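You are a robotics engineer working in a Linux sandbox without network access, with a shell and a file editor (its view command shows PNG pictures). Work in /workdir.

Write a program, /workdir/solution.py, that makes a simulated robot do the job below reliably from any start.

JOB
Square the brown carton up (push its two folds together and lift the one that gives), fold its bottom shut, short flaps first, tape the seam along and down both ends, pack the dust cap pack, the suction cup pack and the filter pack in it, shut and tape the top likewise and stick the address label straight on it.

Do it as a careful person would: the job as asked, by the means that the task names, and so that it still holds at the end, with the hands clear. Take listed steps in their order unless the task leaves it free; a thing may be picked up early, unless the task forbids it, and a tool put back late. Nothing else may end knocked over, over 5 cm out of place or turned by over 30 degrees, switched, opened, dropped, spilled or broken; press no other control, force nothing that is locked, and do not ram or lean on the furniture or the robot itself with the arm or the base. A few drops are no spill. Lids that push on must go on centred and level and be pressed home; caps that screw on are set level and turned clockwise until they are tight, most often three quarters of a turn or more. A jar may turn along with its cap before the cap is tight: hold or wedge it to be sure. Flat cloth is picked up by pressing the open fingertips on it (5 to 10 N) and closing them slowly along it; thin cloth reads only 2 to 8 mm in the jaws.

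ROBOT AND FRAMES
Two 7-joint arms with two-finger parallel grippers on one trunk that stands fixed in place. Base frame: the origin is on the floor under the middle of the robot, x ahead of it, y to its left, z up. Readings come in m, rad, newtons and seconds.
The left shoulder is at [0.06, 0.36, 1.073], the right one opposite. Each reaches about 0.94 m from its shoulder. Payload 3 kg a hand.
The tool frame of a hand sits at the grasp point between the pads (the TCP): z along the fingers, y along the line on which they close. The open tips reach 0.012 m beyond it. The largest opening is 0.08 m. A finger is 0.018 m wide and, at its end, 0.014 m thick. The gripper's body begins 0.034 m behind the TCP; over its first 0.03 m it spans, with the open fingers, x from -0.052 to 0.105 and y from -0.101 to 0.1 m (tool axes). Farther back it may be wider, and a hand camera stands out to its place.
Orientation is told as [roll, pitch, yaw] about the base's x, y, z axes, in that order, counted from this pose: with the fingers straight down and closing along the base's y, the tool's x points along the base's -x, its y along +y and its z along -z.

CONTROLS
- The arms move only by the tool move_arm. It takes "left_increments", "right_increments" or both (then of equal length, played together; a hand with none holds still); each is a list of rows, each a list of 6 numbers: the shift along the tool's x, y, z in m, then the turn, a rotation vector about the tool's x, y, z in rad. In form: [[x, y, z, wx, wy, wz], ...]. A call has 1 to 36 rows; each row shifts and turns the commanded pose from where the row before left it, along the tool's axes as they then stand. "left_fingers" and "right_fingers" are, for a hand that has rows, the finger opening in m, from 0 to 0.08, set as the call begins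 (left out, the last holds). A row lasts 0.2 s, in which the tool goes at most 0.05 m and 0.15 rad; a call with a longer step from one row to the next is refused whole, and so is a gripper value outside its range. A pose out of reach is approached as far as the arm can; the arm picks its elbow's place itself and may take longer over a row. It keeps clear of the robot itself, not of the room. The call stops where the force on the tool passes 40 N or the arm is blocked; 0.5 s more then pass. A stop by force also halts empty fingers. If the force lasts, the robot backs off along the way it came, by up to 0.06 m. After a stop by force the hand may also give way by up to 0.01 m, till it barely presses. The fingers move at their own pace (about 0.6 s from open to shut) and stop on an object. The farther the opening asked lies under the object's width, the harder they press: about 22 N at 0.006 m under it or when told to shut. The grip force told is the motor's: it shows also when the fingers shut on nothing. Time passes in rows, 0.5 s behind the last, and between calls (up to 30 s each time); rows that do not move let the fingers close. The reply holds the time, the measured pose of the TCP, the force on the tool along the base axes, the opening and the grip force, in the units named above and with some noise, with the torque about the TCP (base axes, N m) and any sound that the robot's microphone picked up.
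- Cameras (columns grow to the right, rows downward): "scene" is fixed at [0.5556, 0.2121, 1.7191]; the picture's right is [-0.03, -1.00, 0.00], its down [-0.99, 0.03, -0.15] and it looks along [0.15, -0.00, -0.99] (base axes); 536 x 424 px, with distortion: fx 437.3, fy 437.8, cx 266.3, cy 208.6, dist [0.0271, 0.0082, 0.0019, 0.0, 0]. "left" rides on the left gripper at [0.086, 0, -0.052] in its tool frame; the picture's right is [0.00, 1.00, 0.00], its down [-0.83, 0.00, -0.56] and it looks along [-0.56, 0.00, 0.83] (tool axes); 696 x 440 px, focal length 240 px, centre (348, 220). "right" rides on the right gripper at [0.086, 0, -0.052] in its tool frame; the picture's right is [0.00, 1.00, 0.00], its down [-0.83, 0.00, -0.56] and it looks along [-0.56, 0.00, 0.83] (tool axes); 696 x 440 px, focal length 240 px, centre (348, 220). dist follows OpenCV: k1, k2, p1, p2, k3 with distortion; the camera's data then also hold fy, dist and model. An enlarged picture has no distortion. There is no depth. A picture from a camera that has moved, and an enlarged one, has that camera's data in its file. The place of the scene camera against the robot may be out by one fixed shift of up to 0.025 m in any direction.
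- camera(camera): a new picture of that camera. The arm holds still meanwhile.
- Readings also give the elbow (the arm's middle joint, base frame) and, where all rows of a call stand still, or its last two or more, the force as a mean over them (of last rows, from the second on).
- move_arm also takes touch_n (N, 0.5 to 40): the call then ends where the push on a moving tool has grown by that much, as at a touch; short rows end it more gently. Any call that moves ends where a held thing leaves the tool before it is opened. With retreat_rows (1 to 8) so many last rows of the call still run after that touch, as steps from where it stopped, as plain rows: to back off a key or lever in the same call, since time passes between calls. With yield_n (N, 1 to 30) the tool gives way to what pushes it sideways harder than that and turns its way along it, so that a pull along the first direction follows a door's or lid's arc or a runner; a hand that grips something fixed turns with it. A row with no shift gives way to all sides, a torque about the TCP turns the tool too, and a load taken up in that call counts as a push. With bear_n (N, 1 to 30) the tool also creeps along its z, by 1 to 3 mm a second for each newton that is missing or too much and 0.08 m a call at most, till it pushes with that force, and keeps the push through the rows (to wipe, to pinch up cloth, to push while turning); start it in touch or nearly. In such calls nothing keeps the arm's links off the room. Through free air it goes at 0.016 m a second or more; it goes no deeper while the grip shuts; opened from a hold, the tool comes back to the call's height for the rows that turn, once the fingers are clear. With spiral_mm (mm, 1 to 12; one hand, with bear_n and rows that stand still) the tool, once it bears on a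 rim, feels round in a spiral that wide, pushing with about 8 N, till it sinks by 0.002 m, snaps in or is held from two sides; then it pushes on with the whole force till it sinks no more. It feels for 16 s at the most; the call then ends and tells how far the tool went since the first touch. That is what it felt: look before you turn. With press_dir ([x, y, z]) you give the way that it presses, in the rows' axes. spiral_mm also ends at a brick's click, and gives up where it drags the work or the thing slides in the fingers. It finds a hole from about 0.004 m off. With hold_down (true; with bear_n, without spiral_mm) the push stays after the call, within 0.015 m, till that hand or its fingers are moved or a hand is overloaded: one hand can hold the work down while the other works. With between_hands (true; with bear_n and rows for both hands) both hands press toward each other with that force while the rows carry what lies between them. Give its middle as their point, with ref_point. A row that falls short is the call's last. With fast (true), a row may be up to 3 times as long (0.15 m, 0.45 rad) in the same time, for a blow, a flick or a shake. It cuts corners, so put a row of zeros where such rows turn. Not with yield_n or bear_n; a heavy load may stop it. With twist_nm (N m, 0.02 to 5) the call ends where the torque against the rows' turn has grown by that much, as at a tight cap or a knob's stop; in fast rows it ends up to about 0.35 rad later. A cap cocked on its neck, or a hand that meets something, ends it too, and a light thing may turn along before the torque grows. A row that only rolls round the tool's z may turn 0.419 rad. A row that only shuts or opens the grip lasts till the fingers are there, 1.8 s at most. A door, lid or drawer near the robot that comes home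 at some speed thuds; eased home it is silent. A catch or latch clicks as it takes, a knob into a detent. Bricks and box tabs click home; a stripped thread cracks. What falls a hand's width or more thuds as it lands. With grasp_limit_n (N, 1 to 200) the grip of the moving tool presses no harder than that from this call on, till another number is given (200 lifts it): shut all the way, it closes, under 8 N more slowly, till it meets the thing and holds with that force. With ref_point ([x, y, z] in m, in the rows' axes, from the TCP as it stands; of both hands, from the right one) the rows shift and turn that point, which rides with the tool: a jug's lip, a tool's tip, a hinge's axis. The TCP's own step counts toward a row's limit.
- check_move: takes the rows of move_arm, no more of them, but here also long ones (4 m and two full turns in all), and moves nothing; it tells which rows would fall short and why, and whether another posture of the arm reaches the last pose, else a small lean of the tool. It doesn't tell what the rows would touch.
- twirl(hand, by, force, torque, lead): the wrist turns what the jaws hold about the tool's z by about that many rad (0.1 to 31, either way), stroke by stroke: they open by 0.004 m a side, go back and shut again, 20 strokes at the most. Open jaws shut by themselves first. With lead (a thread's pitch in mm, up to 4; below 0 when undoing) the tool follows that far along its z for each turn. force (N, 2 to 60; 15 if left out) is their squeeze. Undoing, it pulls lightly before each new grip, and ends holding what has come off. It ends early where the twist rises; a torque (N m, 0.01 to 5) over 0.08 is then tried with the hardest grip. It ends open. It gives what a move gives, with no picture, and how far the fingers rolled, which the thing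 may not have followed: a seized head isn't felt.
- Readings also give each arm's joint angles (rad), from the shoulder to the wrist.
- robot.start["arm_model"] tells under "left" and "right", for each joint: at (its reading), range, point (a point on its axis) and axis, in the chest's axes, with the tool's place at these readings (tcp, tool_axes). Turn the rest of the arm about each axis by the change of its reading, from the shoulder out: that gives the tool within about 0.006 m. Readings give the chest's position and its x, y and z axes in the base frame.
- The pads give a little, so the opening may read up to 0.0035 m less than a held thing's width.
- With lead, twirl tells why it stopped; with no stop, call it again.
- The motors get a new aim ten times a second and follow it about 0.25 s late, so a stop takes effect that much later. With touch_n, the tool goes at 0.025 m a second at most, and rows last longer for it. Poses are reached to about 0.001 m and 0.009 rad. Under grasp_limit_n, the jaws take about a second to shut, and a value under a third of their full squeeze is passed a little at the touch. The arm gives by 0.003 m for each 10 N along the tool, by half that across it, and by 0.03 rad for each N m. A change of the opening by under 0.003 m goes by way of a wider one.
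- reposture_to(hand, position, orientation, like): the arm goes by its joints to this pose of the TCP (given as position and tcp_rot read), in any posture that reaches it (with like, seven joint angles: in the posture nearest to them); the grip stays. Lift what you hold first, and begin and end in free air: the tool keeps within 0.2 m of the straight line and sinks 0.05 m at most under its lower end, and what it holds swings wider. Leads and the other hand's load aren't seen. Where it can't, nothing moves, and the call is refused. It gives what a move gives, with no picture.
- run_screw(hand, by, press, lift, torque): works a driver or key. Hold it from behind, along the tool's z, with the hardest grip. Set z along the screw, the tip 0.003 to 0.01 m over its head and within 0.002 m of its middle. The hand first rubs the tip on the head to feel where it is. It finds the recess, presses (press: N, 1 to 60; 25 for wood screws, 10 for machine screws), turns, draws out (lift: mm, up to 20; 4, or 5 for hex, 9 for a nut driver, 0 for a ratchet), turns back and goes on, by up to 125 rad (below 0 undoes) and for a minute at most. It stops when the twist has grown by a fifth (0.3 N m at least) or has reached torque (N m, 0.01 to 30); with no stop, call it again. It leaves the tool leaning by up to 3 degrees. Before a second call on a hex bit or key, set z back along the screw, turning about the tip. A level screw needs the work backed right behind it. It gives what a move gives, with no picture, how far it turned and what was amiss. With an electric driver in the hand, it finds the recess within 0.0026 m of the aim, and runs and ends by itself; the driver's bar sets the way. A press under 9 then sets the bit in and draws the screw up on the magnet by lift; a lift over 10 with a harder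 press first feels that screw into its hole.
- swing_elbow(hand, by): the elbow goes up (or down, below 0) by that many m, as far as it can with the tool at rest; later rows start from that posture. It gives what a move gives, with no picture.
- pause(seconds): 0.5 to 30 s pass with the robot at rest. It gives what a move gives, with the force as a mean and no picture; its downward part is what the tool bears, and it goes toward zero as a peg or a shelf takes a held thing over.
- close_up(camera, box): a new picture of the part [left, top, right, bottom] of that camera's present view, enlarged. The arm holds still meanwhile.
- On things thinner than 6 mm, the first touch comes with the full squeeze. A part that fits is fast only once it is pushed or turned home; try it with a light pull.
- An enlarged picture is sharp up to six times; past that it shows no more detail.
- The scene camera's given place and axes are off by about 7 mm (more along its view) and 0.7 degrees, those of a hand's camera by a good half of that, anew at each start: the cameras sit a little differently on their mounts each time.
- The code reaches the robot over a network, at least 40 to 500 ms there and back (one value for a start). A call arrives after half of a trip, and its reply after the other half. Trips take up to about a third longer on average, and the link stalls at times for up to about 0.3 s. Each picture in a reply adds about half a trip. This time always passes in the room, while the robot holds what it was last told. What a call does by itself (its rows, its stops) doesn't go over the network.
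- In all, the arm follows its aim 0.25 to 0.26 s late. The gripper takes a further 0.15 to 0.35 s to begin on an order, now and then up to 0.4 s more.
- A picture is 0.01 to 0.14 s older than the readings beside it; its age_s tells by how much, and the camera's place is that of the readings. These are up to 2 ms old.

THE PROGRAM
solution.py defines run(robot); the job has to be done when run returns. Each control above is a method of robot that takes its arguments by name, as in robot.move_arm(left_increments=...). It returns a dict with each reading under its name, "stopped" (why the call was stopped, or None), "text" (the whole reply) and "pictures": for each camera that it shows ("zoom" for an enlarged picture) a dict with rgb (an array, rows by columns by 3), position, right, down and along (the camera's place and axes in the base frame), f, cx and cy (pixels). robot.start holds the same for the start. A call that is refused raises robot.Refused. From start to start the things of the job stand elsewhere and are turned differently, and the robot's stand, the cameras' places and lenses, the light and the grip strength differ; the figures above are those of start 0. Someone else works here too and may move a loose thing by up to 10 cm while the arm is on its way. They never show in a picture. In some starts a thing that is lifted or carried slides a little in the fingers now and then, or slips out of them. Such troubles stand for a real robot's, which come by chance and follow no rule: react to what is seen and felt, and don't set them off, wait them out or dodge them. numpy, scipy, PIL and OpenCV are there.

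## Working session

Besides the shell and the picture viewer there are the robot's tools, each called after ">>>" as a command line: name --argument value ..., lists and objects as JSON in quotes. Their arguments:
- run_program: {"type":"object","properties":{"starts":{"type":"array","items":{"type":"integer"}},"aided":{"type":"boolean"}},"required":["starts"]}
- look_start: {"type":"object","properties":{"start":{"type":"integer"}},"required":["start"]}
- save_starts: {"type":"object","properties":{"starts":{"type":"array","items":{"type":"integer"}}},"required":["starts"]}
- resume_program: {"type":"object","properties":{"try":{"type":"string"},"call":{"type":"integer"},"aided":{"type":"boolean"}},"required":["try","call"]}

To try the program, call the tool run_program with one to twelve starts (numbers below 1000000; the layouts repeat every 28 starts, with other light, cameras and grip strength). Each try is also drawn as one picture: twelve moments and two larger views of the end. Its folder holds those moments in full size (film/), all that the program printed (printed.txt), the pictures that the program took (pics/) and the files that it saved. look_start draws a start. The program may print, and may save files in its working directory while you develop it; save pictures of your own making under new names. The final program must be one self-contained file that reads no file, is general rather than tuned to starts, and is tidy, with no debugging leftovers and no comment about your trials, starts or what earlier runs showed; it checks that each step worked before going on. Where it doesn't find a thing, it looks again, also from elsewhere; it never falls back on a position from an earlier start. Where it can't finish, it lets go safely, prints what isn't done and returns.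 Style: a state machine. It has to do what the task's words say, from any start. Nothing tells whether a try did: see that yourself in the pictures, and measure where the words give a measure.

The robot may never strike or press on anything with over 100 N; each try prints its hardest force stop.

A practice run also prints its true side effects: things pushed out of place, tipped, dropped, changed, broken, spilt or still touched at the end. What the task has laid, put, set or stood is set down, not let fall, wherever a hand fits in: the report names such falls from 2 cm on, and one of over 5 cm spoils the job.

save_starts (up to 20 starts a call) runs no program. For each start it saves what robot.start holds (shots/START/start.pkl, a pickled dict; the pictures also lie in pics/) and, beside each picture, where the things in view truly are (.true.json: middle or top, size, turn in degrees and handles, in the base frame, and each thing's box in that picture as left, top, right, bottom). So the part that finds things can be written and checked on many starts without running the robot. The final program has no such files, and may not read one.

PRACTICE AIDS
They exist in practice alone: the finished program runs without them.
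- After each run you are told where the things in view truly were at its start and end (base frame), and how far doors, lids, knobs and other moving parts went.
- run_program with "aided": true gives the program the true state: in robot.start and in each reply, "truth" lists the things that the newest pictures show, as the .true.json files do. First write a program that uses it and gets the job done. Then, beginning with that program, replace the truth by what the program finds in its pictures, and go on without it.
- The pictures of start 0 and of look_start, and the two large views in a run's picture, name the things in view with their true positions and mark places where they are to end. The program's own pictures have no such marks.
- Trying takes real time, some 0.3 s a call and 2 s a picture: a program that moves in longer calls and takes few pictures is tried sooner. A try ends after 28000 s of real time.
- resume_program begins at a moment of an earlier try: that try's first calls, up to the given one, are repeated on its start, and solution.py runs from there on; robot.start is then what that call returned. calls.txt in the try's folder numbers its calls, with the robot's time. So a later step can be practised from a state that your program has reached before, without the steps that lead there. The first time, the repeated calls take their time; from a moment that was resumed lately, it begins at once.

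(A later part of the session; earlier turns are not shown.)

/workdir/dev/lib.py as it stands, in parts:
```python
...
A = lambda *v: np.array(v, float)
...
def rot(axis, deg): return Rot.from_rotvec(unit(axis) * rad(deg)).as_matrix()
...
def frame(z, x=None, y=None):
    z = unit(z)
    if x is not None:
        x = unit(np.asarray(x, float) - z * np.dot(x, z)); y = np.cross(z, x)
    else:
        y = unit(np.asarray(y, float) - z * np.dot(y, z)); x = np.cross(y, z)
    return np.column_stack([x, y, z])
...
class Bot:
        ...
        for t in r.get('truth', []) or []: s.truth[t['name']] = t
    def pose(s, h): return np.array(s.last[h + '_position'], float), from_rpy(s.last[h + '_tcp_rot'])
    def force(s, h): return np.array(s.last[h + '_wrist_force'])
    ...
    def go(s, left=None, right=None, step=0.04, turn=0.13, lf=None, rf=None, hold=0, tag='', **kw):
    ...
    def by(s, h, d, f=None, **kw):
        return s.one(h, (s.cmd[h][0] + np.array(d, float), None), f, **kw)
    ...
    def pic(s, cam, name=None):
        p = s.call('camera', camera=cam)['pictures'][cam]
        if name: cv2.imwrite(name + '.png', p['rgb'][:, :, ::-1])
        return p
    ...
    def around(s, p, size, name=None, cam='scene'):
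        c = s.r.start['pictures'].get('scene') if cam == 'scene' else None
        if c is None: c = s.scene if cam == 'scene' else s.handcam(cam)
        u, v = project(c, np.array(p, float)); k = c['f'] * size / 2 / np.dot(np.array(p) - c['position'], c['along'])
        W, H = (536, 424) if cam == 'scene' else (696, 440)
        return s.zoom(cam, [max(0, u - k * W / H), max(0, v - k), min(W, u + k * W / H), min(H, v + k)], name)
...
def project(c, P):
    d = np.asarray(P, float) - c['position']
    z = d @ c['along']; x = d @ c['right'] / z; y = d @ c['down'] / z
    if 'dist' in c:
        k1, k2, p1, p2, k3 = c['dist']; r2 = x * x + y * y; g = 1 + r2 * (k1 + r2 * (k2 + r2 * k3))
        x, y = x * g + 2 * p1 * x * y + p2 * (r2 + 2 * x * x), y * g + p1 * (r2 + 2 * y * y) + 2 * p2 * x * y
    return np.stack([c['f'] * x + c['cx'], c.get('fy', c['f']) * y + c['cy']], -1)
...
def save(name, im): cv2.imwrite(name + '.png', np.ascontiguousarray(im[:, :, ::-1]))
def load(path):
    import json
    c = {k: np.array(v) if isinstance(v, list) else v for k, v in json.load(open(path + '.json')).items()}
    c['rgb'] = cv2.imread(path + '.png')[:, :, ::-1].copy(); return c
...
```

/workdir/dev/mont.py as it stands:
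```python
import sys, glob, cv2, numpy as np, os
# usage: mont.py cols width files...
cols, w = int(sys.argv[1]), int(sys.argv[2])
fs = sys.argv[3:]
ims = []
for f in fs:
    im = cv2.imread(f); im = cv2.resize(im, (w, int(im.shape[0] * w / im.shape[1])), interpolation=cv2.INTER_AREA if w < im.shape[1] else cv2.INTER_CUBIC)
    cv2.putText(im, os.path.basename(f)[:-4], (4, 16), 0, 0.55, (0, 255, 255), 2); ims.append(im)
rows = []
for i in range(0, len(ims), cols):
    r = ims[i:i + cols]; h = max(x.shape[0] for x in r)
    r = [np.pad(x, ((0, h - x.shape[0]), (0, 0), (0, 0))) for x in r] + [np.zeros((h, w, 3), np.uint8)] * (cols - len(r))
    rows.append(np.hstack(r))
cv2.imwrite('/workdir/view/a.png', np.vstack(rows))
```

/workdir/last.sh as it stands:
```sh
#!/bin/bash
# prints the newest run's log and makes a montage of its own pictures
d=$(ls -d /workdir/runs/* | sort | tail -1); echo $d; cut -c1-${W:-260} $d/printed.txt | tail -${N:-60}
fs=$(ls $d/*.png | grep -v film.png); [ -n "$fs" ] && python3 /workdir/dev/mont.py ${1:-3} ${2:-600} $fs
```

View /workdir/view/a.png

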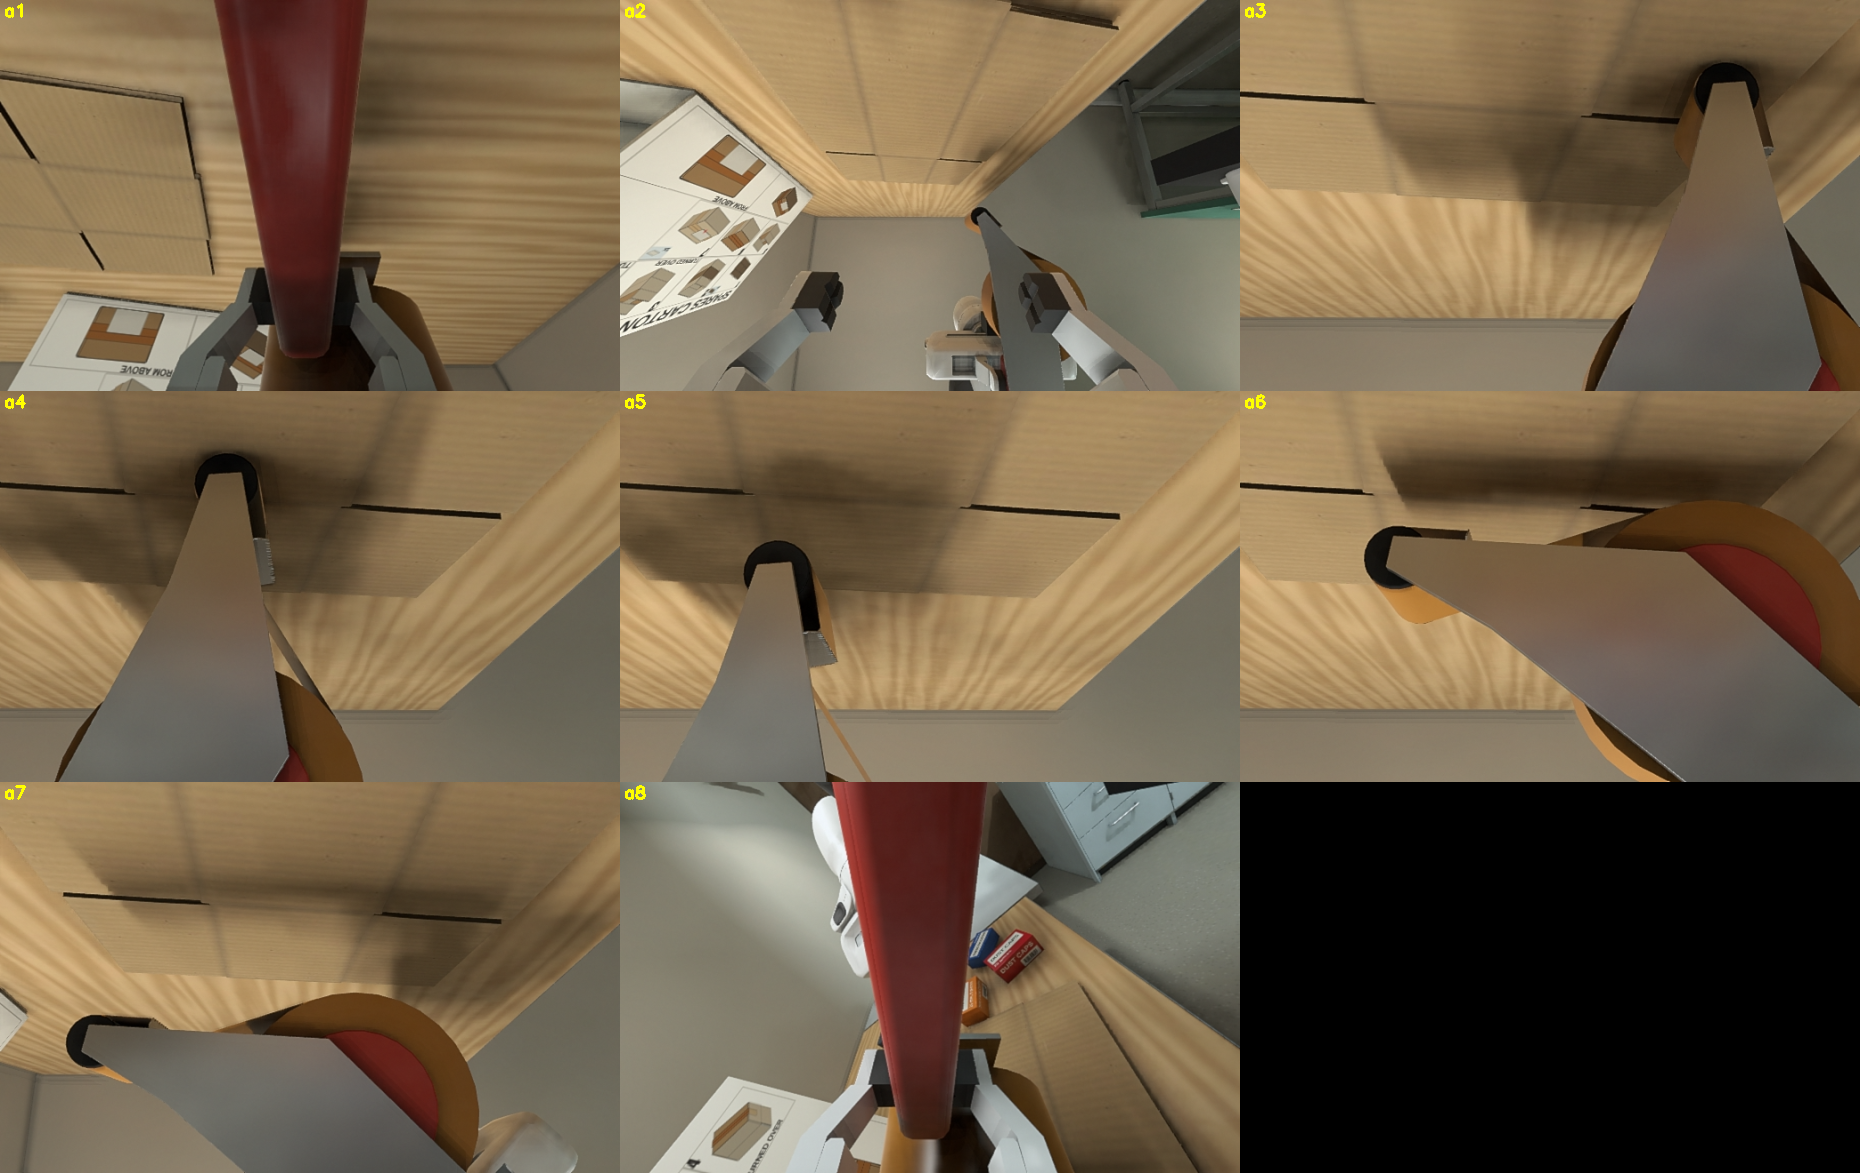

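```bash
cd /workdir; python3 - <<'E'
import cv2,numpy as np
d='runs/014_start13/'
o=[]
for n,(cx,cy) in dict(a3=(.78,.28),a4=(.38,.3),a5=(.27,.55),a6=(.3,.45)).items():
    im=cv2.imread(d+n+'.png');h,w=im.shape[:2];print(im.shape)
    x,y=int(cx*w),int(cy*h);k=int(h*.28)
    c=im[max(0,y-k):y+k,max(0,x-k):x+k];c=cv2.resize(c,(470,470),interpolation=cv2.INTER_CUBIC)[::-1,::-1];o.append(c)
cv2.imwrite('view/a.png',np.hstack(o))
E
ls runs/014_start13 runs/014_start13/film; cat runs/014_start13/calls.txt | head -40
```

```text
(440, 696, 3)
(440, 696, 3)
(440, 696, 3)
(440, 696, 3)
runs/014_start13:
a1.png
a2.png
a3.png
a4.png
a5.png
a6.png
a7.png
a8.png
calls.txt
film
film.png
pics
printed.txt
solution.py

runs/014_start13/film:
00_0s.png
01_6s.png
02_16s.png
03_23s.png
04_29s.png
05_35s.png
06_35s.png
07_41s.png
08_48s.png
09_53s.png
10_59s.png
11_62s.png
1 2.8 s move_arm
2 5.6 s move_arm
3 7.8 s move_arm
4 10.4 s pause
5 10.6 s camera
6 16.4 s move_arm
7 19.1 s pause
8 23.4 s move_arm
9 23.5 s camera
10 25.2 s move_arm
11 29.0 s move_arm
12 31.0 s move_arm
13 31.1 s close_up
14 33.2 s move_arm
15 35.2 s move_arm
16 37.2 s move_arm
17 39.2 s move_arm
18 41.2 s move_arm
19 41.3 s close_up
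20 44.5 s move_arm
21 44.6 s close_up
22 47.7 s move_arm
23 50.5 s move_arm
24 53.3 s move_arm
25 55.9 s move_arm
26 56.0 s close_up
27 59.1 s move_arm
28 62.1 s move_arm
29 62.2 s close_up
30 62.4 s camera
```

View /workdir/view/a.png

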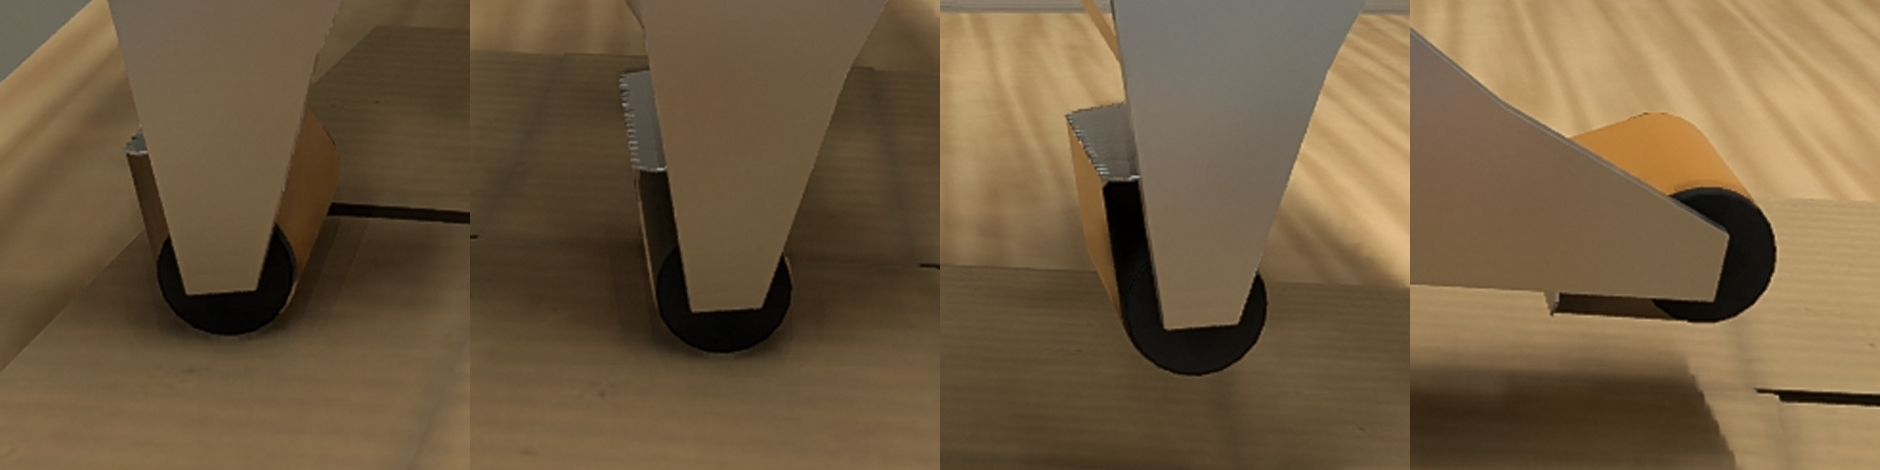

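```bash
cd /workdir; cat > solution.py <<'E'
import sys; sys.path.insert(0,'/workdir/dev')
from lib import *
@dev
def run(b):
    def rep(s):
        print(s,b.pose('left')[0],b.force('left'),b.last['left_wrist_torque'],(b.last['stopped'] or '')[:20],[l for l in b.last['text'].split('\n') if 'sound' in l or 'hear' in l])
    roller=A(-0.1866,-0.038,0.001)
    def G(p,lean):
        R=rot(Y,lean)@frame(-Y,x=Z)
        return np.array(p)-R@roller,R
    for k,(lean,F,x0,dx,y) in enumerate([(0,15,0.69,0.07,0.39),(-30,15,0.69,0.07,0.39),(0,15,0.76,-0.07,0.39),(50,15,0.66,0.05,0.39)]):
        b.go(left=[G([x0,y,0.81],lean),G([x0,y,0.77],lean)])
        b.by('left',-0.02*Z,step=0.001,touch_n=3); rep('touch %d'%lean)
        R=b.cmd['left'][1]; pd=[float(x) for x in R.T@-Z]
        b.by('left',0*X,hold=10,bear_n=F,press_dir=pd); rep('press')
        b.by('left',dx*X,step=0.005,hold=0,bear_n=F,press_dir=pd); rep('roll')
        b.by('left',0.04*Z,step=0.005,hold=4); rep('up')
        b.around([0.72,y,0.79],0.16,'a%d'%k,'right')
E
```

```text
(no output)
```

>>> resume_program --try "014_start13" --call 9 --aided true

```text
start 13: the program ran to its end; ended at 72 s after 23 calls; force stops 0; side effects: tape gun is still touched; picture: runs/015_start13/film.png
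truly, at the start (base frame, m): brown carton middle [0.738, 0.356, 0.742], turned -98.0 degrees; dust cap pack middle [0.628, 0.002, 0.76], turned -165.0 degrees; brown carton inside top [0.696, 0.361, 0.818], turned -98.0 degrees; suction cup pack middle [0.733, 0.04, 0.758], turned -101.0 degrees; filter pack middle [0.676, -0.101, 0.756], turned 52.0 degrees; address label middle [0.866, 0.0, 0.815], turned -97.0 degrees; brown carton left bottom flap middle [0.661, 0.402, 0.748], turned to 0.0 degrees (shut 90.0, open 0.0); brown carton front bottom flap middle [0.652, 0.368, 0.742], turned to 0.0 degrees (shut 90.0, open 0.0); brown carton left wall middle [0.743, 0.39, 0.748], turned to 2.0 degrees (shut 90.0, open 0.0); brown carton back bottom flap middle [0.631, 0.219, 0.751], turned to 0.0 degrees (shut 90.0, open 0.0); label feeder middle [0.891, -0.003, 0.777], turned -97.0 degrees; brown carton right bottom flap middle [0.63, 0.184, 0.744], turned to -0.0 degrees (shut 90.0, open 0.0); red tape gun middle [0.728, 0.599, 0.769], turned 0.0 degrees; brown carton back wall middle [0.717, 0.207, 0.751], turned to 178.0 degrees (shut 90.0, open 0.0); brown carton left top flap middle [0.824, 0.379, 0.748], turned to 0.0 degrees (shut 90.0, open 0.0); brown carton right wall middle [0.712, 0.172, 0.744], turned to 2.0 degrees (shut 90.0, open 0.0)
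truly, at the end (base frame, m): dust cap pack middle [0.628, 0.002, 0.76], turned -165.0 degrees; brown carton inside top [0.696, 0.361, 0.818], turned -98.0 degrees; suction cup pack middle [0.733, 0.04, 0.758], turned -101.0 degrees; filter pack middle [0.676, -0.101, 0.756], turned 52.0 degrees; address label middle [0.866, 0.0, 0.815], turned -97.0 degrees; red tape gun middle [0.752, 0.388, 0.877], turned 179.0 degrees; brown carton left top flap middle [0.824, 0.379, 0.748], turned to 0.0 degrees (shut 90.0, open 0.0); brown carton left wall middle [0.743, 0.39, 0.748], turned to 2.0 degrees (shut 90.0, open 0.0); brown carton front top flap middle [0.823, 0.343, 0.742], turned to 0.0 degrees (shut 90.0, open 0.0); brown carton back wall middle [0.717, 0.207, 0.751], turned to 178.0 degrees (shut 90.0, open 0.0); brown carton left bottom flap middle [0.661, 0.402, 0.748], turned to 0.4 degrees (shut 90.0, open 0.0); brown carton right bottom flap middle [0.63, 0.184, 0.744], turned to -0.0 degrees (shut 90.0, open 0.0); brown carton front bottom flap middle [0.652, 0.368, 0.742], turned to -0.0 degrees (shut 90.0, open 0.0); brown carton back bottom flap middle [0.631, 0.219, 0.751], turned to 0.0 degrees (shut 90.0, open 0.0); brown carton back top flap middle [0.802, 0.195, 0.751], turned to 0.0 degrees (shut 90.0, open 0.0); label feeder middle [0.891, -0.003, 0.777], turned -97.0 degrees
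truly, parts that move: brown carton left bottom flap turns from 90 (shut) to 0 (open) degrees: 0 at the start, 0 to 0.5 on the way, 0.4 at the end; brown carton front bottom flap turns from 90 (shut) to 0 (open) degrees: 0 at the start, 0 to 0.1 on the way, -0 at the end; brown carton left wall turns from 90 (shut) to 0 (open) degrees: 2 at the start, 2 to 2 on the way, 2 at the end; brown carton back bottom flap turns from 90 (shut) to 0 (open) degrees: 0 at the start, 0 to 0 on the way, 0 at the end; brown carton right bottom flap turns from 90 (shut) to 0 (open) degrees: -0 at the start, -0 to -0 on the way, -0 at the end; brown carton back wall turns from 90 (shut) to 0 (open) degrees: 178 at the start, 178 to 178 on the way, 178 at the end; brown carton left top flap turns from 90 (shut) to 0 (open) degrees: 0 at the start, 0 to 0 on the way, 0 at the end; brown carton right wall turns from 90 (shut) to 0 (open) degrees: 2 at the start, 2 to 2 on the way, 2 at the end
touch 0 [0.6539 0.3895 0.9495] [-0.6  0.  -3.5] [0.02, -0.1, 0.0] stopped in row 10 (l []
press [0.6543 0.3897 0.9485] [-1.2  0.3 10.2] [-0.16, -0.36, 0.0]  []
roll [0.7238 0.3892 0.948 ] [-2.7  0.2 10.2] [-0.07, -0.36, 0.03]  []
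up [0.7255 0.3895 0.9811] [-0.4 -0.1 -3.9] [0.04, -0.09, 0.03]  []
touch -30 [0.5636 0.3921 0.907 ] [0.6 0.4 0. ] [0.0, -0.39, 0.06] stopped in row 5 (le []
press [0.5643 0.3921 0.8981] [-0.9  0.7  4.8] [-0.09, -1.07, 0.03]  []
roll [0.6342 0.3917 0.8854] [-0.6  0.8  5.9] [-0.06, -1.18, 0.09]  []
up [0.635  0.3919 0.9209] [-0.6  0.2 -3.5] [0.02, 0.06, 0.02]  []
touch 0 [0.7252 0.3906 0.9499] [ 0.3  0.1 -1.8] [-0.04, -0.17, 0.01] stopped in row 4 (le []
press [0.7258 0.3902 0.9492] [-1.   0.3 11.1] [-0.11, -0.23, 0.01]  []
roll [0.6567 0.3902 0.9478] [ 2.4  0.4 11.2] [-0.13, -1.03, 0.08]  []
up [0.6562 0.3906 0.9828] [-0.2 -0.1 -4. ] [0.04, -0.11, -0.04]  []
touch 50 [0.7755 0.3913 0.902 ] [-0.8  0.4 -2.8] [-0.01, -0.18, -0.02] stopped in row 9 (le []
press [0.7764 0.3909 0.8906] [0.7 1.5 5.9] [-0.08, 1.04, -0.04]  []
[22] t=71.8 ABORT  | L p=[0.7997 0.3908 0.8851] F=[-0.7, 0.5, 4.7] T=[-0.02, 1.07, -0.08] gap=0.0235 | R p=[0.6985 0.1053 0.9111] F=[-0.5, 0.0, -1.1] T=[-0.01, -0.02, -0.02] gap=0.08  left hand out of reach, approached as far as the arm can: row 6 (row 6: joint 7 at its end (1 is at the shoulder); short by 0.005 m and 0.0 rad)
calls 23
```

```bash
cd /workdir; N=0 ./last.sh 4 460
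```

```text
/workdir/runs/015_start13
```

View /workdir/view/a.png

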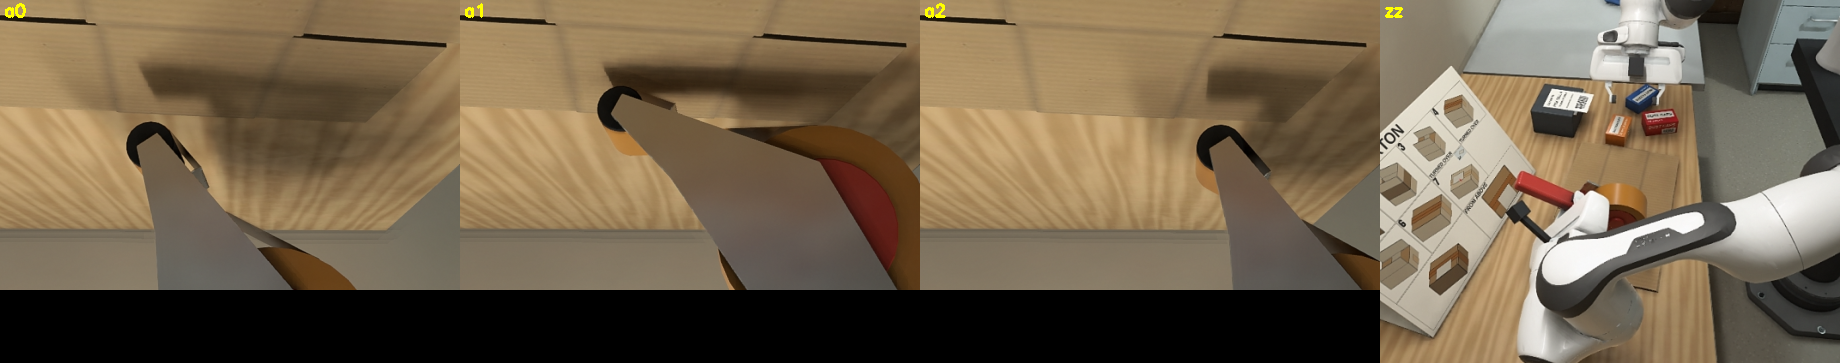

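```bash
cd /workdir; cat runs/010_start10/solution.py; echo ------; cat runs/012_start10/solution.py; echo -----; tail -30 runs/012_start10/printed.txt | cut -c1-220; python3 - <<'E'
import json
for t in json.load(open('/workdir/shots/10/pics/000_scene.true.json'))[:30] if isinstance(json.load(open('/workdir/shots/10/pics/000_scene.true.json')),list) else []:
    print({k:v for k,v in t.items() if k not in('box',)})
E
```

```text
import sys; sys.path.insert(0,'/workdir/dev')
from lib import *
def run(robot):
    b=Bot(robot,False)
    b.go(left=([0.5,0.5,1.0],down(0)))
    movepack(b,'dust cap pack',[0.57,-0.17],90)
    t=b.truth['brown carton inside']; yaw=t['yaw']; e=rot(Z,yaw)@X; n=np.cross(Z,e)
    c=np.array(t['top'])+0.042*n; c[2]=0.74
    Q=rot(Z,yaw+90)
    RR=Q@rot(X,42)@down(-90)
    def L(p,tilt):
        R=Q@rot(X,-tilt)@R0
        return p-R@A(0,0.04,0.0115),R
    fl=c-0.11*e; fr=c+0.26*e; hinge=c+0.11*e
    b.go(left=L(A(0.6,0.48,0.95),10),right=[([0.55,-0.1,0.95],down(-20)),([0.6,0.0,0.95],RR)],lf=0.08,rf=0.04)
    b.go(left=[L(fl-0.012*e+0.1*Z,10),L(fl-0.012*e+0.01*Z,10)],right=[(fr+0.03*e+0.1*Z,RR),(fr+0.03*e+0.025*Z,RR)])
    b.go(left=L(fl-0.012*e+0.003*Z,10),right=(fr+0.025*e+0.015*Z,RR),step=0.004)
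    b.go(left=L(fl+0.009*e+0.003*Z,10),right=(fr+0.014*e+0.015*Z,RR),step=0.004)
    def rep(s): print(s,b.pose('left')[0],b.force('left'),b.force('right'),b.truth['brown carton left wall']['now'],b.truth['brown carton right wall']['centre'],(b.last['stopped'] or '')[:20])
    arc=lambda th,r: hinge+r*(-e*math.cos(rad(th))+Z*math.sin(rad(th)))+Z*0.003
    rep(0)
    for th,r,tl in ((5,.211,14),(10,.211,20),(20,.212,35),(30,.214,52),(40,.214,65),(50,.2,65),(70,.2,60),(88,.2,55)):
        b.go(left=L(arc(th,r),tl),step=0.007,hold=8); rep(th)
    b.around(c+0.15*e+0.08*Z,0.45,'a1')
    b.by('left',-0.02*Z,step=0.002,touch_n=4); rep('touch')
    b.by('right',0.1*e+0.1*Z); b.by('right',0.1*e+0.1*Z); rep('away')
    p0,R=b.pose('left'); th0=b.truth['brown carton left wall']['now']
    def to(th):
        nonlocal th0
        p=b.cmd['left'][0]; way=[]
        for a in np.linspace(th0,th,int(abs(th-th0)/3)+2)[1:]: way.append((p+arc(a,.22)-arc(th0,.22),R))
        b.go(left=way,hold=6,bear_n=5,press_dir=[float(v) for v in R.T@-Z]); th0=th; rep('over %d'%th)
    for th in (100,115,130,145): to(th)
    b.around(c+0.25*e+0.08*Z,0.45,'a2')
    for th in (130,115,100,90): to(th)
    b.by('left',0.008*Z,step=0.002,hold=5); rep('off')
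    for i in range(6):
        b.by('left',-0.02*e+0.002*Z,step=0.004,hold=8); rep('back')
    b.around(c+0.15*e+0.08*Z,0.45,'a3'); print(ang(b))
    b.call('pause',seconds=10); print(ang(b))
------
import sys; sys.path.insert(0,'/workdir/dev')
from lib import *
@dev
def run(b):
    b.go(left=([0.5,0.5,1.0],down(0)))
    movepack(b,'dust cap pack',[0.57,-0.17],90)
    t=b.truth['brown carton inside']; yaw=t['yaw']; e=rot(Z,yaw)@X; n=np.cross(Z,e)
    c=np.array(t['top'])+0.042*n; c[2]=0.74
    Q=rot(Z,yaw+90)
    RR=Q@rot(X,42)@down(-90)
    def L(p,tilt):
        R=Q@rot(X,-tilt)@R0
        return p-R@A(0,0.04,0.0115),R
    def rep(s): print(s,b.pose('left')[0],b.force('left'),b.force('right'),b.truth['brown carton left wall']['now'],b.truth['brown carton right wall']['centre'],(b.last['stopped'] or '')[:120])
    fl=c-0.11*e; fr=c+0.26*e; hinge=c+0.11*e
    b.go(left=L(A(0.6,0.48,0.95),10),right=[([0.55,-0.1,0.95],down(-20)),([0.6,0.0,0.95],RR)],lf=0.08,rf=0.04)
    b.go(left=[L(fl-0.012*e+0.1*Z,10),L(fl-0.012*e+0.012*Z,10)],right=[(fr+0.025*e+0.1*Z,RR),(fr+0.025*e+0.025*Z,RR)])
    for h in ('left','right'):
        b.by(h,-0.014*Z,step=0.001,touch_n=2); rep(h); print(b.pose(h)[0]); b.by(h,0.001*Z)
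    b.go(left=(b.cmd['left'][0]+0.026*e,None),right=(b.cmd['right'][0]-0.011*e,None),step=0.003)
    arc=lambda th: 0.22*(-e*math.cos(rad(th))+Z*math.sin(rad(th)))
    rep(0)
    th0=0; tilt=lambda th: 10+min(th,60)*0.2
    def to(th,F=8,hold=4):
        nonlocal th0
        p,R=b.cmd['left']; p=p+R@A(0,0.04,0.0115)
        way=[L(p+arc(a)-arc(th0),tilt(a)) for a in np.linspace(th0,th,int(abs(th-th0)/2)+2)[1:]]
        d=-unit(arc(min(90,(th+th0)/2)))
        b.go(left=way,hold=hold,bear_n=F,press_dir=[float(v) for v in R.T@d]); th0=th; rep('to %d'%th)
    for th in (4,10,20): to(th,13)
    for th in (35,50,65,80): to(th)
    b.around(c+0.15*e+0.08*Z,0.45,'a1')
    if b.truth['brown carton left wall']['now']<70: return
    b.by('right',0.1*e+0.1*Z); b.by('right',0.2*e+0.1*Z); rep('away')
    for th in (90,105,120,135,150): to(th)
    b.around(c+0.25*e+0.08*Z,0.45,'a2')
    for th in (135,120,105,90): to(th)
    b.by('left',0.02*Z,step=0.002,hold=5); rep('off')
    b.around(c+0.15*e+0.08*Z,0.45,'a3'); print(ang(b))
    b.call('pause',seconds=10); print(ang(b))
-----
left [0.6425 0.4417 0.7614] [-0.2  0.   0.2] [-0.2  0.4 -0.3] 2.0 [0.647, 0.172, 0.744] stopped in row 10 (left hand): the force on the tool changed by as much as was asked; the commanded pose now lies on the
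[0.6425 0.4417 0.7614]
right [0.643  0.4413 0.7628] [ 0.7 -0.3  0. ] [-0.7 -0.5  0.3] 2.0 [0.647, 0.172, 0.744] stopped in row 10 (right hand): the force on the tool changed by as much as was asked; the commanded pose now lies on th
[0.6497 0.0718 0.7551]
0 [0.644  0.4213 0.7631] [-1.   9.3  1.1] [-0.5 -8.6  0.6] 2.0 [0.648, 0.164, 0.744] 
to 4 [0.6437 0.4154 0.7788] [ 0.8 11.  -0.5] [ -0.5 -10.3   2.6] 2.0 [0.649, 0.159, 0.743] 
to 10 [0.6445 0.4128 0.8034] [-0.1 13.4  1.2] [ -0.1 -11.3   3. ] 2.0 [0.649, 0.158, 0.748] 
to 20 [0.6444 0.4065 0.8431] [ 1.1 12.4  1.6] [ -1.7 -13.8   4.2] 2.0 [0.65, 0.156, 0.756] 
to 35 [0.6447 0.39   0.9013] [0.2 8.9 2.9] [  1.  -11.    2.4] 13.5 [0.65, 0.157, 0.759] 
to 50 [0.6457 0.344  0.9398] [0.4 5.6 4. ] [ 0.3 -5.8  3.4] 50.9 [0.649, 0.165, 0.742] 
to 65 [0.6465 0.2947 0.9716] [-1.2  3.4  7.9] [-0.3 -8.3  4.6] 66.7 [0.649, 0.166, 0.742] 
to 80 [0.6482 0.2426 0.9891] [1.5 8.9 5.6] [ -0.8 -11.2   5.2] 83.0 [0.65, 0.174, 0.742] 
away [0.6478 0.2398 0.9896] [1.2 1.9 7. ] [ 0.3 -0.4 -0.2] 83.9 [0.649, 0.174, 0.742] 
to 90 [0.6484 0.1998 0.9905] [ 1.9 -0.8  7.5] [-0.2  0.4  0. ] 94.4 [0.649, 0.174, 0.742] 
to 105 [0.649  0.1418 0.9775] [ 0.  -2.1  5.1] [1.  0.3 0. ] 110.4 [0.649, 0.174, 0.742] 
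to 120 [0.6501 0.0898 0.9375] [-0.6 -0.2  0.4] [0.3 0.8 0.5] 124.6 [0.649, 0.174, 0.75] 
to 135 [0.6516 0.0445 0.8832] [-1.2  2.1  6.6] [ 0.7 -0.3  0.1] 135.0 [0.65, 0.142, 0.784] 
to 150 [0.6538 0.0115 0.8826] [2.  4.1 8.9] [ 0.1 -0.4  0.4] 135.0 [0.653, 0.108, 0.782] 
to 135 [0.6516 0.0455 0.8897] [0.2 1.6 2.2] [-0.6 -0.7 -0.4] 127.1 [0.649, 0.096, 0.79] 
to 120 [0.6506 0.0911 0.8887] [-0.6  1.1  1.2] [-0.2  0.9  0.5] 112.7 [0.649, 0.077, 0.8] 
to 105 [0.6496 0.1442 0.8733] [-0.5  1.5  3.6] [ 0.2  0.9 -0.2] 102.5 [0.649, 0.063, 0.809] 
to 90 [0.6477 0.2008 0.8415] [ 0.2  0.6 -0.6] [0.2 1.6 0.3] 102.4 [0.649, 0.063, 0.81] 
off [0.6476 0.202  0.8609] [-0.2  0.5 -0.3] [-0.7 -0.6 -0.1] 102.4 [0.649, 0.063, 0.81] 
bbf=0.4 btf=-0.0 fbf=0.0 ftf=0.0 lbf=0.0 ltf=0.0 lw=102.4 rbf=0.2 rtf=0.1
bbf=0.4 btf=-0.0 fbf=0.0 ftf=0.0 lbf=0.0 ltf=0.0 lw=102.4 rbf=0.2 rtf=0.1
calls 36
```

```bash
mkdir -p /workdir/src; cd /workdir; cat > src/a_core.py <<'E'
import math

import cv2
import numpy as np
from scipy.optimize import least_squares
from scipy.spatial.transform import Rotation

X, Y, Z = np.eye(3)
HANDS = ('left', 'right')
SIDE = {'left': 1, 'right': -1}
SHOULDER = {'left': np.array([0.06, 0.36, 1.073]), 'right': np.array([0.06, -0.36, 1.073])}
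FINGERS_DOWN = np.diag([-1.0, 1.0, -1.0])
TABLE = 0.74


# ---------------------------------------------------------------- geometry

def vec(*values):
    return np.array(values, float)


def unit(v):
    return np.asarray(v, float) / np.linalg.norm(v)


def sin(degrees):
    return math.sin(math.radians(degrees))


def cos(degrees):
    return math.cos(math.radians(degrees))


def rot(axis, degrees):
    return Rotation.from_rotvec(unit(axis) * math.radians(degrees)).as_matrix()


def heading(degrees):
    return vec(cos(degrees), sin(degrees), 0)


def bearing(v):
    return math.degrees(math.atan2(v[1], v[0]))


def wrap(angle, middle=0.0, period=360.0):
    return (angle - middle + period / 2) % period - period / 2 + middle


def level(p, z):
    return vec(p[0], p[1], z)


def down(yaw=0.0):
    return rot(Z, yaw) @ FINGERS_DOWN


def axes(z, x):
    """The tool's axes with its z along z and its x as near to x as can be."""
    z = unit(z)
    x = unit(x - z * np.dot(x, z))
    return np.column_stack([x, np.cross(z, x), z])


def placed(point, local, R):
    """The tool pose with axes R that brings the tool's point `local` to `point`."""
    return point - R @ local, R


def tilt_and_yaw(hand, R):
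    """Splits a tool orientation into a tilt and a yaw within the range of that hand's wrist."""
    axis = np.cross(-Z, R[:, 2])
    size = np.linalg.norm(axis)
    tilt = axis / size * math.atan2(size, -R[2, 2]) if size > 1e-9 else np.zeros(3)
    upright = Rotation.from_rotvec(-tilt).as_matrix() @ R
    return np.r_[tilt, math.radians(wrap(bearing(-upright[:, 0]), -50 if hand == 'left' else 70))]


def from_tilt_and_yaw(w):
    return Rotation.from_rotvec(w[:3]).as_matrix() @ down(math.degrees(w[3]))


# ---------------------------------------------------------------- the arms

class Trouble(Exception):
    """A step did not go as planned."""


class Arms:
    """Moves the hands through poses (position, axes) given in the base frame."""

    def __init__(self, robot):
        self.robot = robot
        self.reply = robot.start

    def call(self, name, **arguments):
        try:
            reply = getattr(self.robot, name)(**arguments)
        except self.robot.Refused as refusal:
            raise Trouble(f'{name} was refused: {refusal}')
        if 'left_position' in reply:
            self.reply = reply
        return reply

    def pose(self, hand):
        turn = Rotation.from_euler('xyz', self.reply[hand + '_tcp_rot']).as_matrix()
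        return vec(*self.reply[hand + '_position']), turn @ FINGERS_DOWN

    def point(self, hand, local):
        p, R = self.pose(hand)
        return p + R @ local

    def force(self, hand):
        return vec(*self.reply[hand + '_wrist_force'])

    def gap(self, hand):
        return self.reply[hand + '_finger_gap']

    def _rows(self, ways, step, turn):
        """Rows of equal number for all hands; None in a pose keeps that part of the pose before."""
        now = {hand: self.pose(hand) for hand in ways}
        rows = {hand: [] for hand in ways}
        for i in range(max(map(len, ways.values()))):
            legs, count = {}, 1
            for hand, way in ways.items():
                p0, R0 = now[hand]
                p1, R1 = way[i] if i < len(way) else (None, None)
                p1, R1 = p0 if p1 is None else p1, R0 if R1 is None else R1
                w0, w1 = tilt_and_yaw(hand, R0), tilt_and_yaw(hand, R1)
                swing = np.linalg.norm(w1[:3] - w0[:3])
                angle = math.hypot(swing, abs(w1[3] - w0[3]) + swing * min(1, np.linalg.norm(w0[:3] + w1[:3]) / 4))
                count = max(count, math.ceil(np.linalg.norm(p1 - p0) / step - 0.05), math.ceil(angle / turn - 0.05))
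                legs[hand] = p0, p1, w0, w1
            for hand, (p0, p1, w0, w1) in legs.items():
                for k in range(1, count + 1):
                    p, R = p0 + (p1 - p0) * k / count, from_tilt_and_yaw(w0 + (w1 - w0) * k / count)
                    before, turned = now[hand]
                    rows[hand].append([*(turned.T @ (p - before)), *Rotation.from_matrix(turned.T @ R).as_rotvec()])
                    now[hand] = p, R
        return rows

    def move(self, ways, fingers=None, step=0.04, turn=0.13, hold=0, press=None, **options):
        """Plays the ways {hand: [pose, ...]} together; tells whether a touch ended them.

        `press` is the direction of bear_n in the base frame."""
        rows = self._rows(ways, step, turn)
        rows = {hand: np.array(r + [[0.0] * 6] * hold).tolist() for hand, r in rows.items()}
        first = next(iter(rows))
        for i in range(0, len(rows[first]), 36):
            arguments = {hand + '_increments': r[i:i + 36] for hand, r in rows.items()}
            if fingers is not None and i == 0:
                arguments.update({hand + '_fingers': fingers[hand] if isinstance(fingers, dict) else fingers
                                  for hand in rows})
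            if press is not None:
                arguments['press_dir'] = (self.pose(first)[1].T @ unit(press)).tolist()
            reply = self.call('move_arm', **arguments, **options)
            if reply['stopped']:
                if 'touch_n' in options and 'as was asked' in reply['stopped']:
                    return True
                raise Trouble(reply['stopped'])
            if 'out of reach' in reply['text']:
                raise Trouble('a pose was out of reach')
        return False

    def go(self, hand, *way, **options):
        return self.move({hand: list(way)}, **options)

    def shift(self, hand, by, **options):
        return self.go(hand, (self.pose(hand)[0] + by, None), **options)

    def shift_both(self, by, **options):
        return self.move({hand: [(self.pose(hand)[0] + by(hand), None)] for hand in HANDS}, **options)

    def grip(self, hand, opening, rows=5, **options):
        self.go(hand, (None, None), fingers=opening, hold=rows - 1, **options)
E
cat > dev/dv.py <<'E'
import sys, glob
sys.path.insert(0,'/workdir/dev')
for _f in sorted(glob.glob('/workdir/src/[a-y]_*.py')): exec(compile(open(_f).read(),_f,'exec'))
import lib
np.set_printoptions(precision=4, suppress=True, linewidth=160)
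class Dev(Arms):
    def __init__(s, robot):
        super().__init__(robot); s.truth={}; s.n=0; s.note(robot.start); s.sc=None
    def note(s,r):
        for t in r.get('truth',[]) or []: s.truth[t['name']]=t
    def call(s,name,**kw):
        r=super().call(name,**kw); s.n+=1; s.note(r); return r
    def rep(s,tag,hands=HANDS,t=False):
        print('#%d'%s.n,tag,*[f"{h[0].upper()}{s.pose(h)[0]} F{s.force(h)}"+(f" T{s.reply[h+'_wrist_torque']} g{s.gap(h)}" if t else '') for h in hands],*[l[:100] for l in s.reply['text'].split('\n') if 'sound' in l or 'hear' in l])
    def ang(s,tag=''):
        print('#%d'%s.n,tag,' '.join('%s=%s'%(''.join(w[0] for w in n.split()[2:]),t['now']) for n,t in sorted(s.truth.items()) if 'now' in t and ('flap' in n or 'left' in n)),
              *[f"{n.split()[-2][0]}{t['centre']}" for n,t in sorted(s.truth.items()) if n.endswith('wall') or n=='brown carton'], s.truth.get('brown carton',{}).get('yaw'), s.truth.get('brown carton',{}).get('tilt'))
    def pic(s,cam,name=None):
        p=s.call('camera',camera=cam)['pictures'][cam]
        if cam=='scene': s.sc=p
        if name: lib.save(name,p['rgb'])
        return p
    def around(s,p,size,name,cam='scene'):
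        if cam=='scene': c=s.sc or s.pic('scene')
        else:
            q,R=s.pose(cam); c=dict(position=q+R@vec(.086,0,-.052),right=R@Y,down=R@vec(-.827,0,-.5625),along=R@vec(-.5625,0,.827),f=240.,cx=348.,cy=220.)
        u,v=lib.project(c,np.array(p,float)); k=c['f']*size/2/np.dot(np.array(p)-c['position'],c['along'])
        W,H=(536,424) if cam=='scene' else (696,440)
        z=s.call('close_up',camera=cam,box=[int(x) for x in (max(0,u-k*W/H),max(0,v-k),min(W,u+k*W/H),min(H,v+k))])['pictures']['zoom']
        lib.save(name,z['rgb']); return z
def dev(f):
    def run(robot):
        b=Dev(robot)
        try: f(b)
        except Trouble as e:
            print('TROUBLE',e,[l[:300] for l in b.reply['text'].split('\n') if 'reach' in l]); b.rep('at',t=True); b.ang(); b.pic('scene','zz')
        print('calls',b.n)
    return run
def movepack(b,name,to,yaw=0):
    t=b.truth[name]; c=np.array(t['centre']); y=wrap(t['yaw'],45,180); z=0.74+t['size'][2]-0.016
    b.go('right',(level(c,.86),down(y)),(level(c,z),None),fingers=0.08); b.grip('right',0.0)
    b.go('right',(level(c,.86),None),(level(to,.86),down(yaw)),(level(to,z+.001),None)); b.grip('right',0.08,3); b.shift('right',0.1*Z)
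E
cat > solution.py <<'E'
import sys; sys.path.insert(0,'/workdir/dev')
from dv import *
@dev
def run(b):
    b.go('left',(vec(0.5,0.5,1.0),down(0)))
    movepack(b,'dust cap pack',[0.58,-0.17],90)
    t=b.truth['brown carton inside']; yaw=t['yaw']; e=heading(yaw); n=np.cross(Z,e)
    c=level(np.array(t['top'])+0.042*n,0.74)
    Q=rot(Z,yaw+90); RR=Q@rot(X,42)@down(-90); EDGE=vec(0,0.04,0.0115)
    L=lambda p,tilt: placed(p,EDGE,Q@rot(X,-tilt)@down())
    def rep(s): print(s,b.point('left',EDGE),b.force('left'),b.force('right'),b.truth['brown carton left wall']['now'],b.truth['brown carton right wall']['centre'])
    fl=c-0.11*e; fr=c+0.26*e
    b.move(dict(left=[L(fl-0.012*e+0.1*Z,10),L(fl-0.012*e+0.012*Z,10)],right=[(fr+0.025*e+0.15*Z,RR),(fr+0.025*e+0.025*Z,RR)]),fingers=dict(left=0.08,right=0.04))
    for h in HANDS:
        b.shift(h,-0.016*Z,step=0.001,touch_n=2); b.shift(h,0.001*Z)
    b.shift_both(lambda h: 0.026*e if h=='left' else -0.011*e,step=0.003)
    arc=lambda th: 0.22*(-e*cos(th)+Z*sin(th))
    rep(0); th0=0; tilt=lambda th: np.interp(th,[0,30,50,85],[10,20,20,4])
    def to(th,F=8,hold=4):
        nonlocal th0
        p=b.point('left',EDGE)
        way=[L(p+arc(a)-arc(th0),tilt(a)) for a in np.linspace(th0,th,int(abs(th-th0)/2)+2)[1:]]
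        b.go('left',*way,hold=hold,bear_n=F,press=-arc((th+th0)/2)); th0=th; rep('to %d'%th)
    for th in (3,7,12): to(th,20)
    to(20,14)
    for th in (35,50,65,80): to(th)
    if b.truth['brown carton left wall']['now']<70: return
    b.shift('right',0.1*e+0.1*Z); b.shift('right',0.1*e+0.1*Z); rep('away')
    for th in (90,105,119,105,87): to(th,5)
    b.shift('left',0.02*Z,step=0.002,hold=5); rep('off')
    b.shift('left',0.03*Z-0.15*e)
    b.around(c+0.15*e+0.08*Z,0.45,'a3'); b.ang()
E
```

```text
(no output)
```

>>> run_program --starts '[10]' --aided true

```text
start 10: the program ran to its end; ended at 42 s after 18 calls; force stops 1, the hardest at 40 N; side effects: spares carton is still touched; spares carton back is still touched; spares carton left is still touched; picture: runs/016_start10/film.png
truly, at the start (base frame, m): dust cap pack middle [0.645, 0.002, 0.76], turned -34.0 degrees; brown carton inside top [0.602, 0.356, 0.818], turned -89.0 degrees; suction cup pack middle [0.82, -0.082, 0.758], turned 80.0 degrees; filter pack middle [0.662, -0.128, 0.756], turned 153.0 degrees; address label middle [0.866, 0.04, 0.815], turned -85.0 degrees; brown carton left bottom flap middle [0.561, 0.391, 0.748], turned to 0.0 degrees (shut 90.0, open 0.0); brown carton left wall middle [0.644, 0.392, 0.748], turned to 2.0 degrees (shut 90.0, open 0.0); brown carton front bottom flap middle [0.558, 0.356, 0.742], turned to 0.0 degrees (shut 90.0, open 0.0); brown carton left top flap middle [0.726, 0.393, 0.748], turned to 0.0 degrees (shut 90.0, open 0.0); brown carton front top flap middle [0.73, 0.358, 0.742], turned to 0.0 degrees (shut 90.0, open 0.0); brown carton back bottom flap middle [0.56, 0.206, 0.751], turned to 0.0 degrees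 (shut 90.0, open 0.0); brown carton back wall middle [0.646, 0.207, 0.751], turned to 178.0 degrees (shut 90.0, open 0.0); brown carton right bottom flap middle [0.564, 0.171, 0.744], turned to -0.0 degrees (shut 90.0, open 0.0); brown carton right wall middle [0.647, 0.172, 0.744], turned to 2.0 degrees (shut 90.0, open 0.0); brown carton back top flap middle [0.732, 0.208, 0.751], turned to 0.0 degrees (shut 90.0, open 0.0); brown carton right top flap middle [0.729, 0.173, 0.744], turned to -0.0 degrees (shut 90.0, open 0.0)
truly, at the end (base frame, m): dust cap pack middle [0.581, -0.167, 0.76], turned 89.0 degrees; brown carton inside top [0.604, 0.303, 0.862], turned -89.0 degrees; suction cup pack middle [0.82, -0.082, 0.758], turned 80.0 degrees; filter pack middle [0.662, -0.128, 0.756], turned 153.0 degrees; address label middle [0.866, 0.04, 0.815], turned -85.0 degrees; brown carton left wall middle [0.645, 0.358, 0.823], turned to 14.5 degrees (shut 90.0, open 0.0); brown carton left top flap middle [0.727, 0.36, 0.823], turned to 0.0 degrees (shut 90.0, open 0.0); brown carton left bottom flap middle [0.562, 0.356, 0.823], turned to 0.0 degrees (shut 90.0, open 0.0); brown carton back wall middle [0.649, 0.179, 0.781], turned to 165.4 degrees (shut 90.0, open 0.0); brown carton front top flap middle [0.732, 0.332, 0.79], turned to 0.0 degrees (shut 90.0, open 0.0); brown carton front bottom flap middle [0.559, 0.327, 0.79], turned to 0.0 degrees (shut 90.0, open 0.0); brown carton back top flap middle [0.736, 0.181, 0.781], turned to 0.0 degrees (shut 90.0, open 0.0); brown carton back bottom flap middle [0.563, 0.177, 0.781], turned to 0.0 degrees (shut 90.0, open 0.0); label feeder middle [0.892, 0.042, 0.777], turned -85.0 degrees; red tape gun middle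 [0.723, 0.649, 0.769], turned -2.0 degrees; carton leaflet middle [1.023, 0.372, 0.873], turned -84.0 degrees
truly, parts that move: brown carton left bottom flap turns from 90 (shut) to 0 (open) degrees: 0 at the start, 0 to 0 on the way, 0 at the end; brown carton left wall turns from 90 (shut) to 0 (open) degrees: 2 at the start, 2 to 20.9 on the way, 14.5 at the end; brown carton front bottom flap turns from 90 (shut) to 0 (open) degrees: 0 at the start, 0 to 0 on the way, 0 at the end; brown carton left top flap turns from 90 (shut) to 0 (open) degrees: 0 at the start, 0 to 0 on the way, 0 at the end; brown carton front top flap turns from 90 (shut) to 0 (open) degrees: 0 at the start, 0 to 0 on the way, 0 at the end; brown carton back bottom flap turns from 90 (shut) to 0 (open) degrees: 0 at the start, 0 to 0 on the way, 0 at the end; brown carton back wall turns from 90 (shut) to 0 (open) degrees: 178 at the start, 159.1 to 178 on the way, 165.4 at the end; brown carton right bottom flap turns from 90 (shut) to 0 (open) degrees: -0 at the start, -0 to 0.1 on the way, 0.1 at the end
0 [0.6457 0.46   0.7436] [0.3 6.2 1. ] [-1.5 -5.7  0.8] 2.0 [0.648, 0.165, 0.744]
to 3 [0.6463 0.448  0.7566] [ 0.2 15.1  0.5] [ -0.8 -12.4   3.3] 2.0 [0.649, 0.154, 0.743]
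to 7 [0.6462 0.4453 0.7728] [ 0.3 19.8  0.9] [ -1.5 -16.5   5.1] 2.0 [0.649, 0.152, 0.746]
to 12 [0.6471 0.441  0.7921] [ 0.1 19.7  3.5] [  0.  -18.8   4.3] 12.5 [0.65, 0.152, 0.742]
to 20 [0.6472 0.4326 0.8226] [ 0.5 14.1  3.8] [  0.1 -15.9   4.3] 20.9 [0.65, 0.153, 0.742]
TROUBLE stopped in row 3 (right hand): the force on the tool passed its limit at 40 N (the readings are from after the stop); the commanded pose is now the measured one []
#17 at L[0.6476 0.3976 0.8507] F[-0.6  3.2  0. ] T[0.08, -0.03, 0.05] g0.0798 R[0.6531 0.0718 0.761 ] F[-1.  -2.4  5.1] T[-0.02, 0.09, -0.03] g0.0402
#17  bbf=0.0 btf=0.0 fbf=0.0 ftf=0.0 lbf=0.0 ltf=0.0 lw=14.5 rbf=0.1 rtf=0.0 b[0.649, 0.179, 0.781] l[0.645, 0.358, 0.823] r[0.65, 0.15, 0.748] None None
calls 18
```

```bash
cd /workdir; sed -i "s/b.shift(h,0.001\*Z)/b.shift(h,(0.001 if h=='left' else 0.003)*Z)/" solution.py; cat >> solution.py <<'E'
    print(b.truth.get('carton leaflet'))
E
```

```text
(no output)
```

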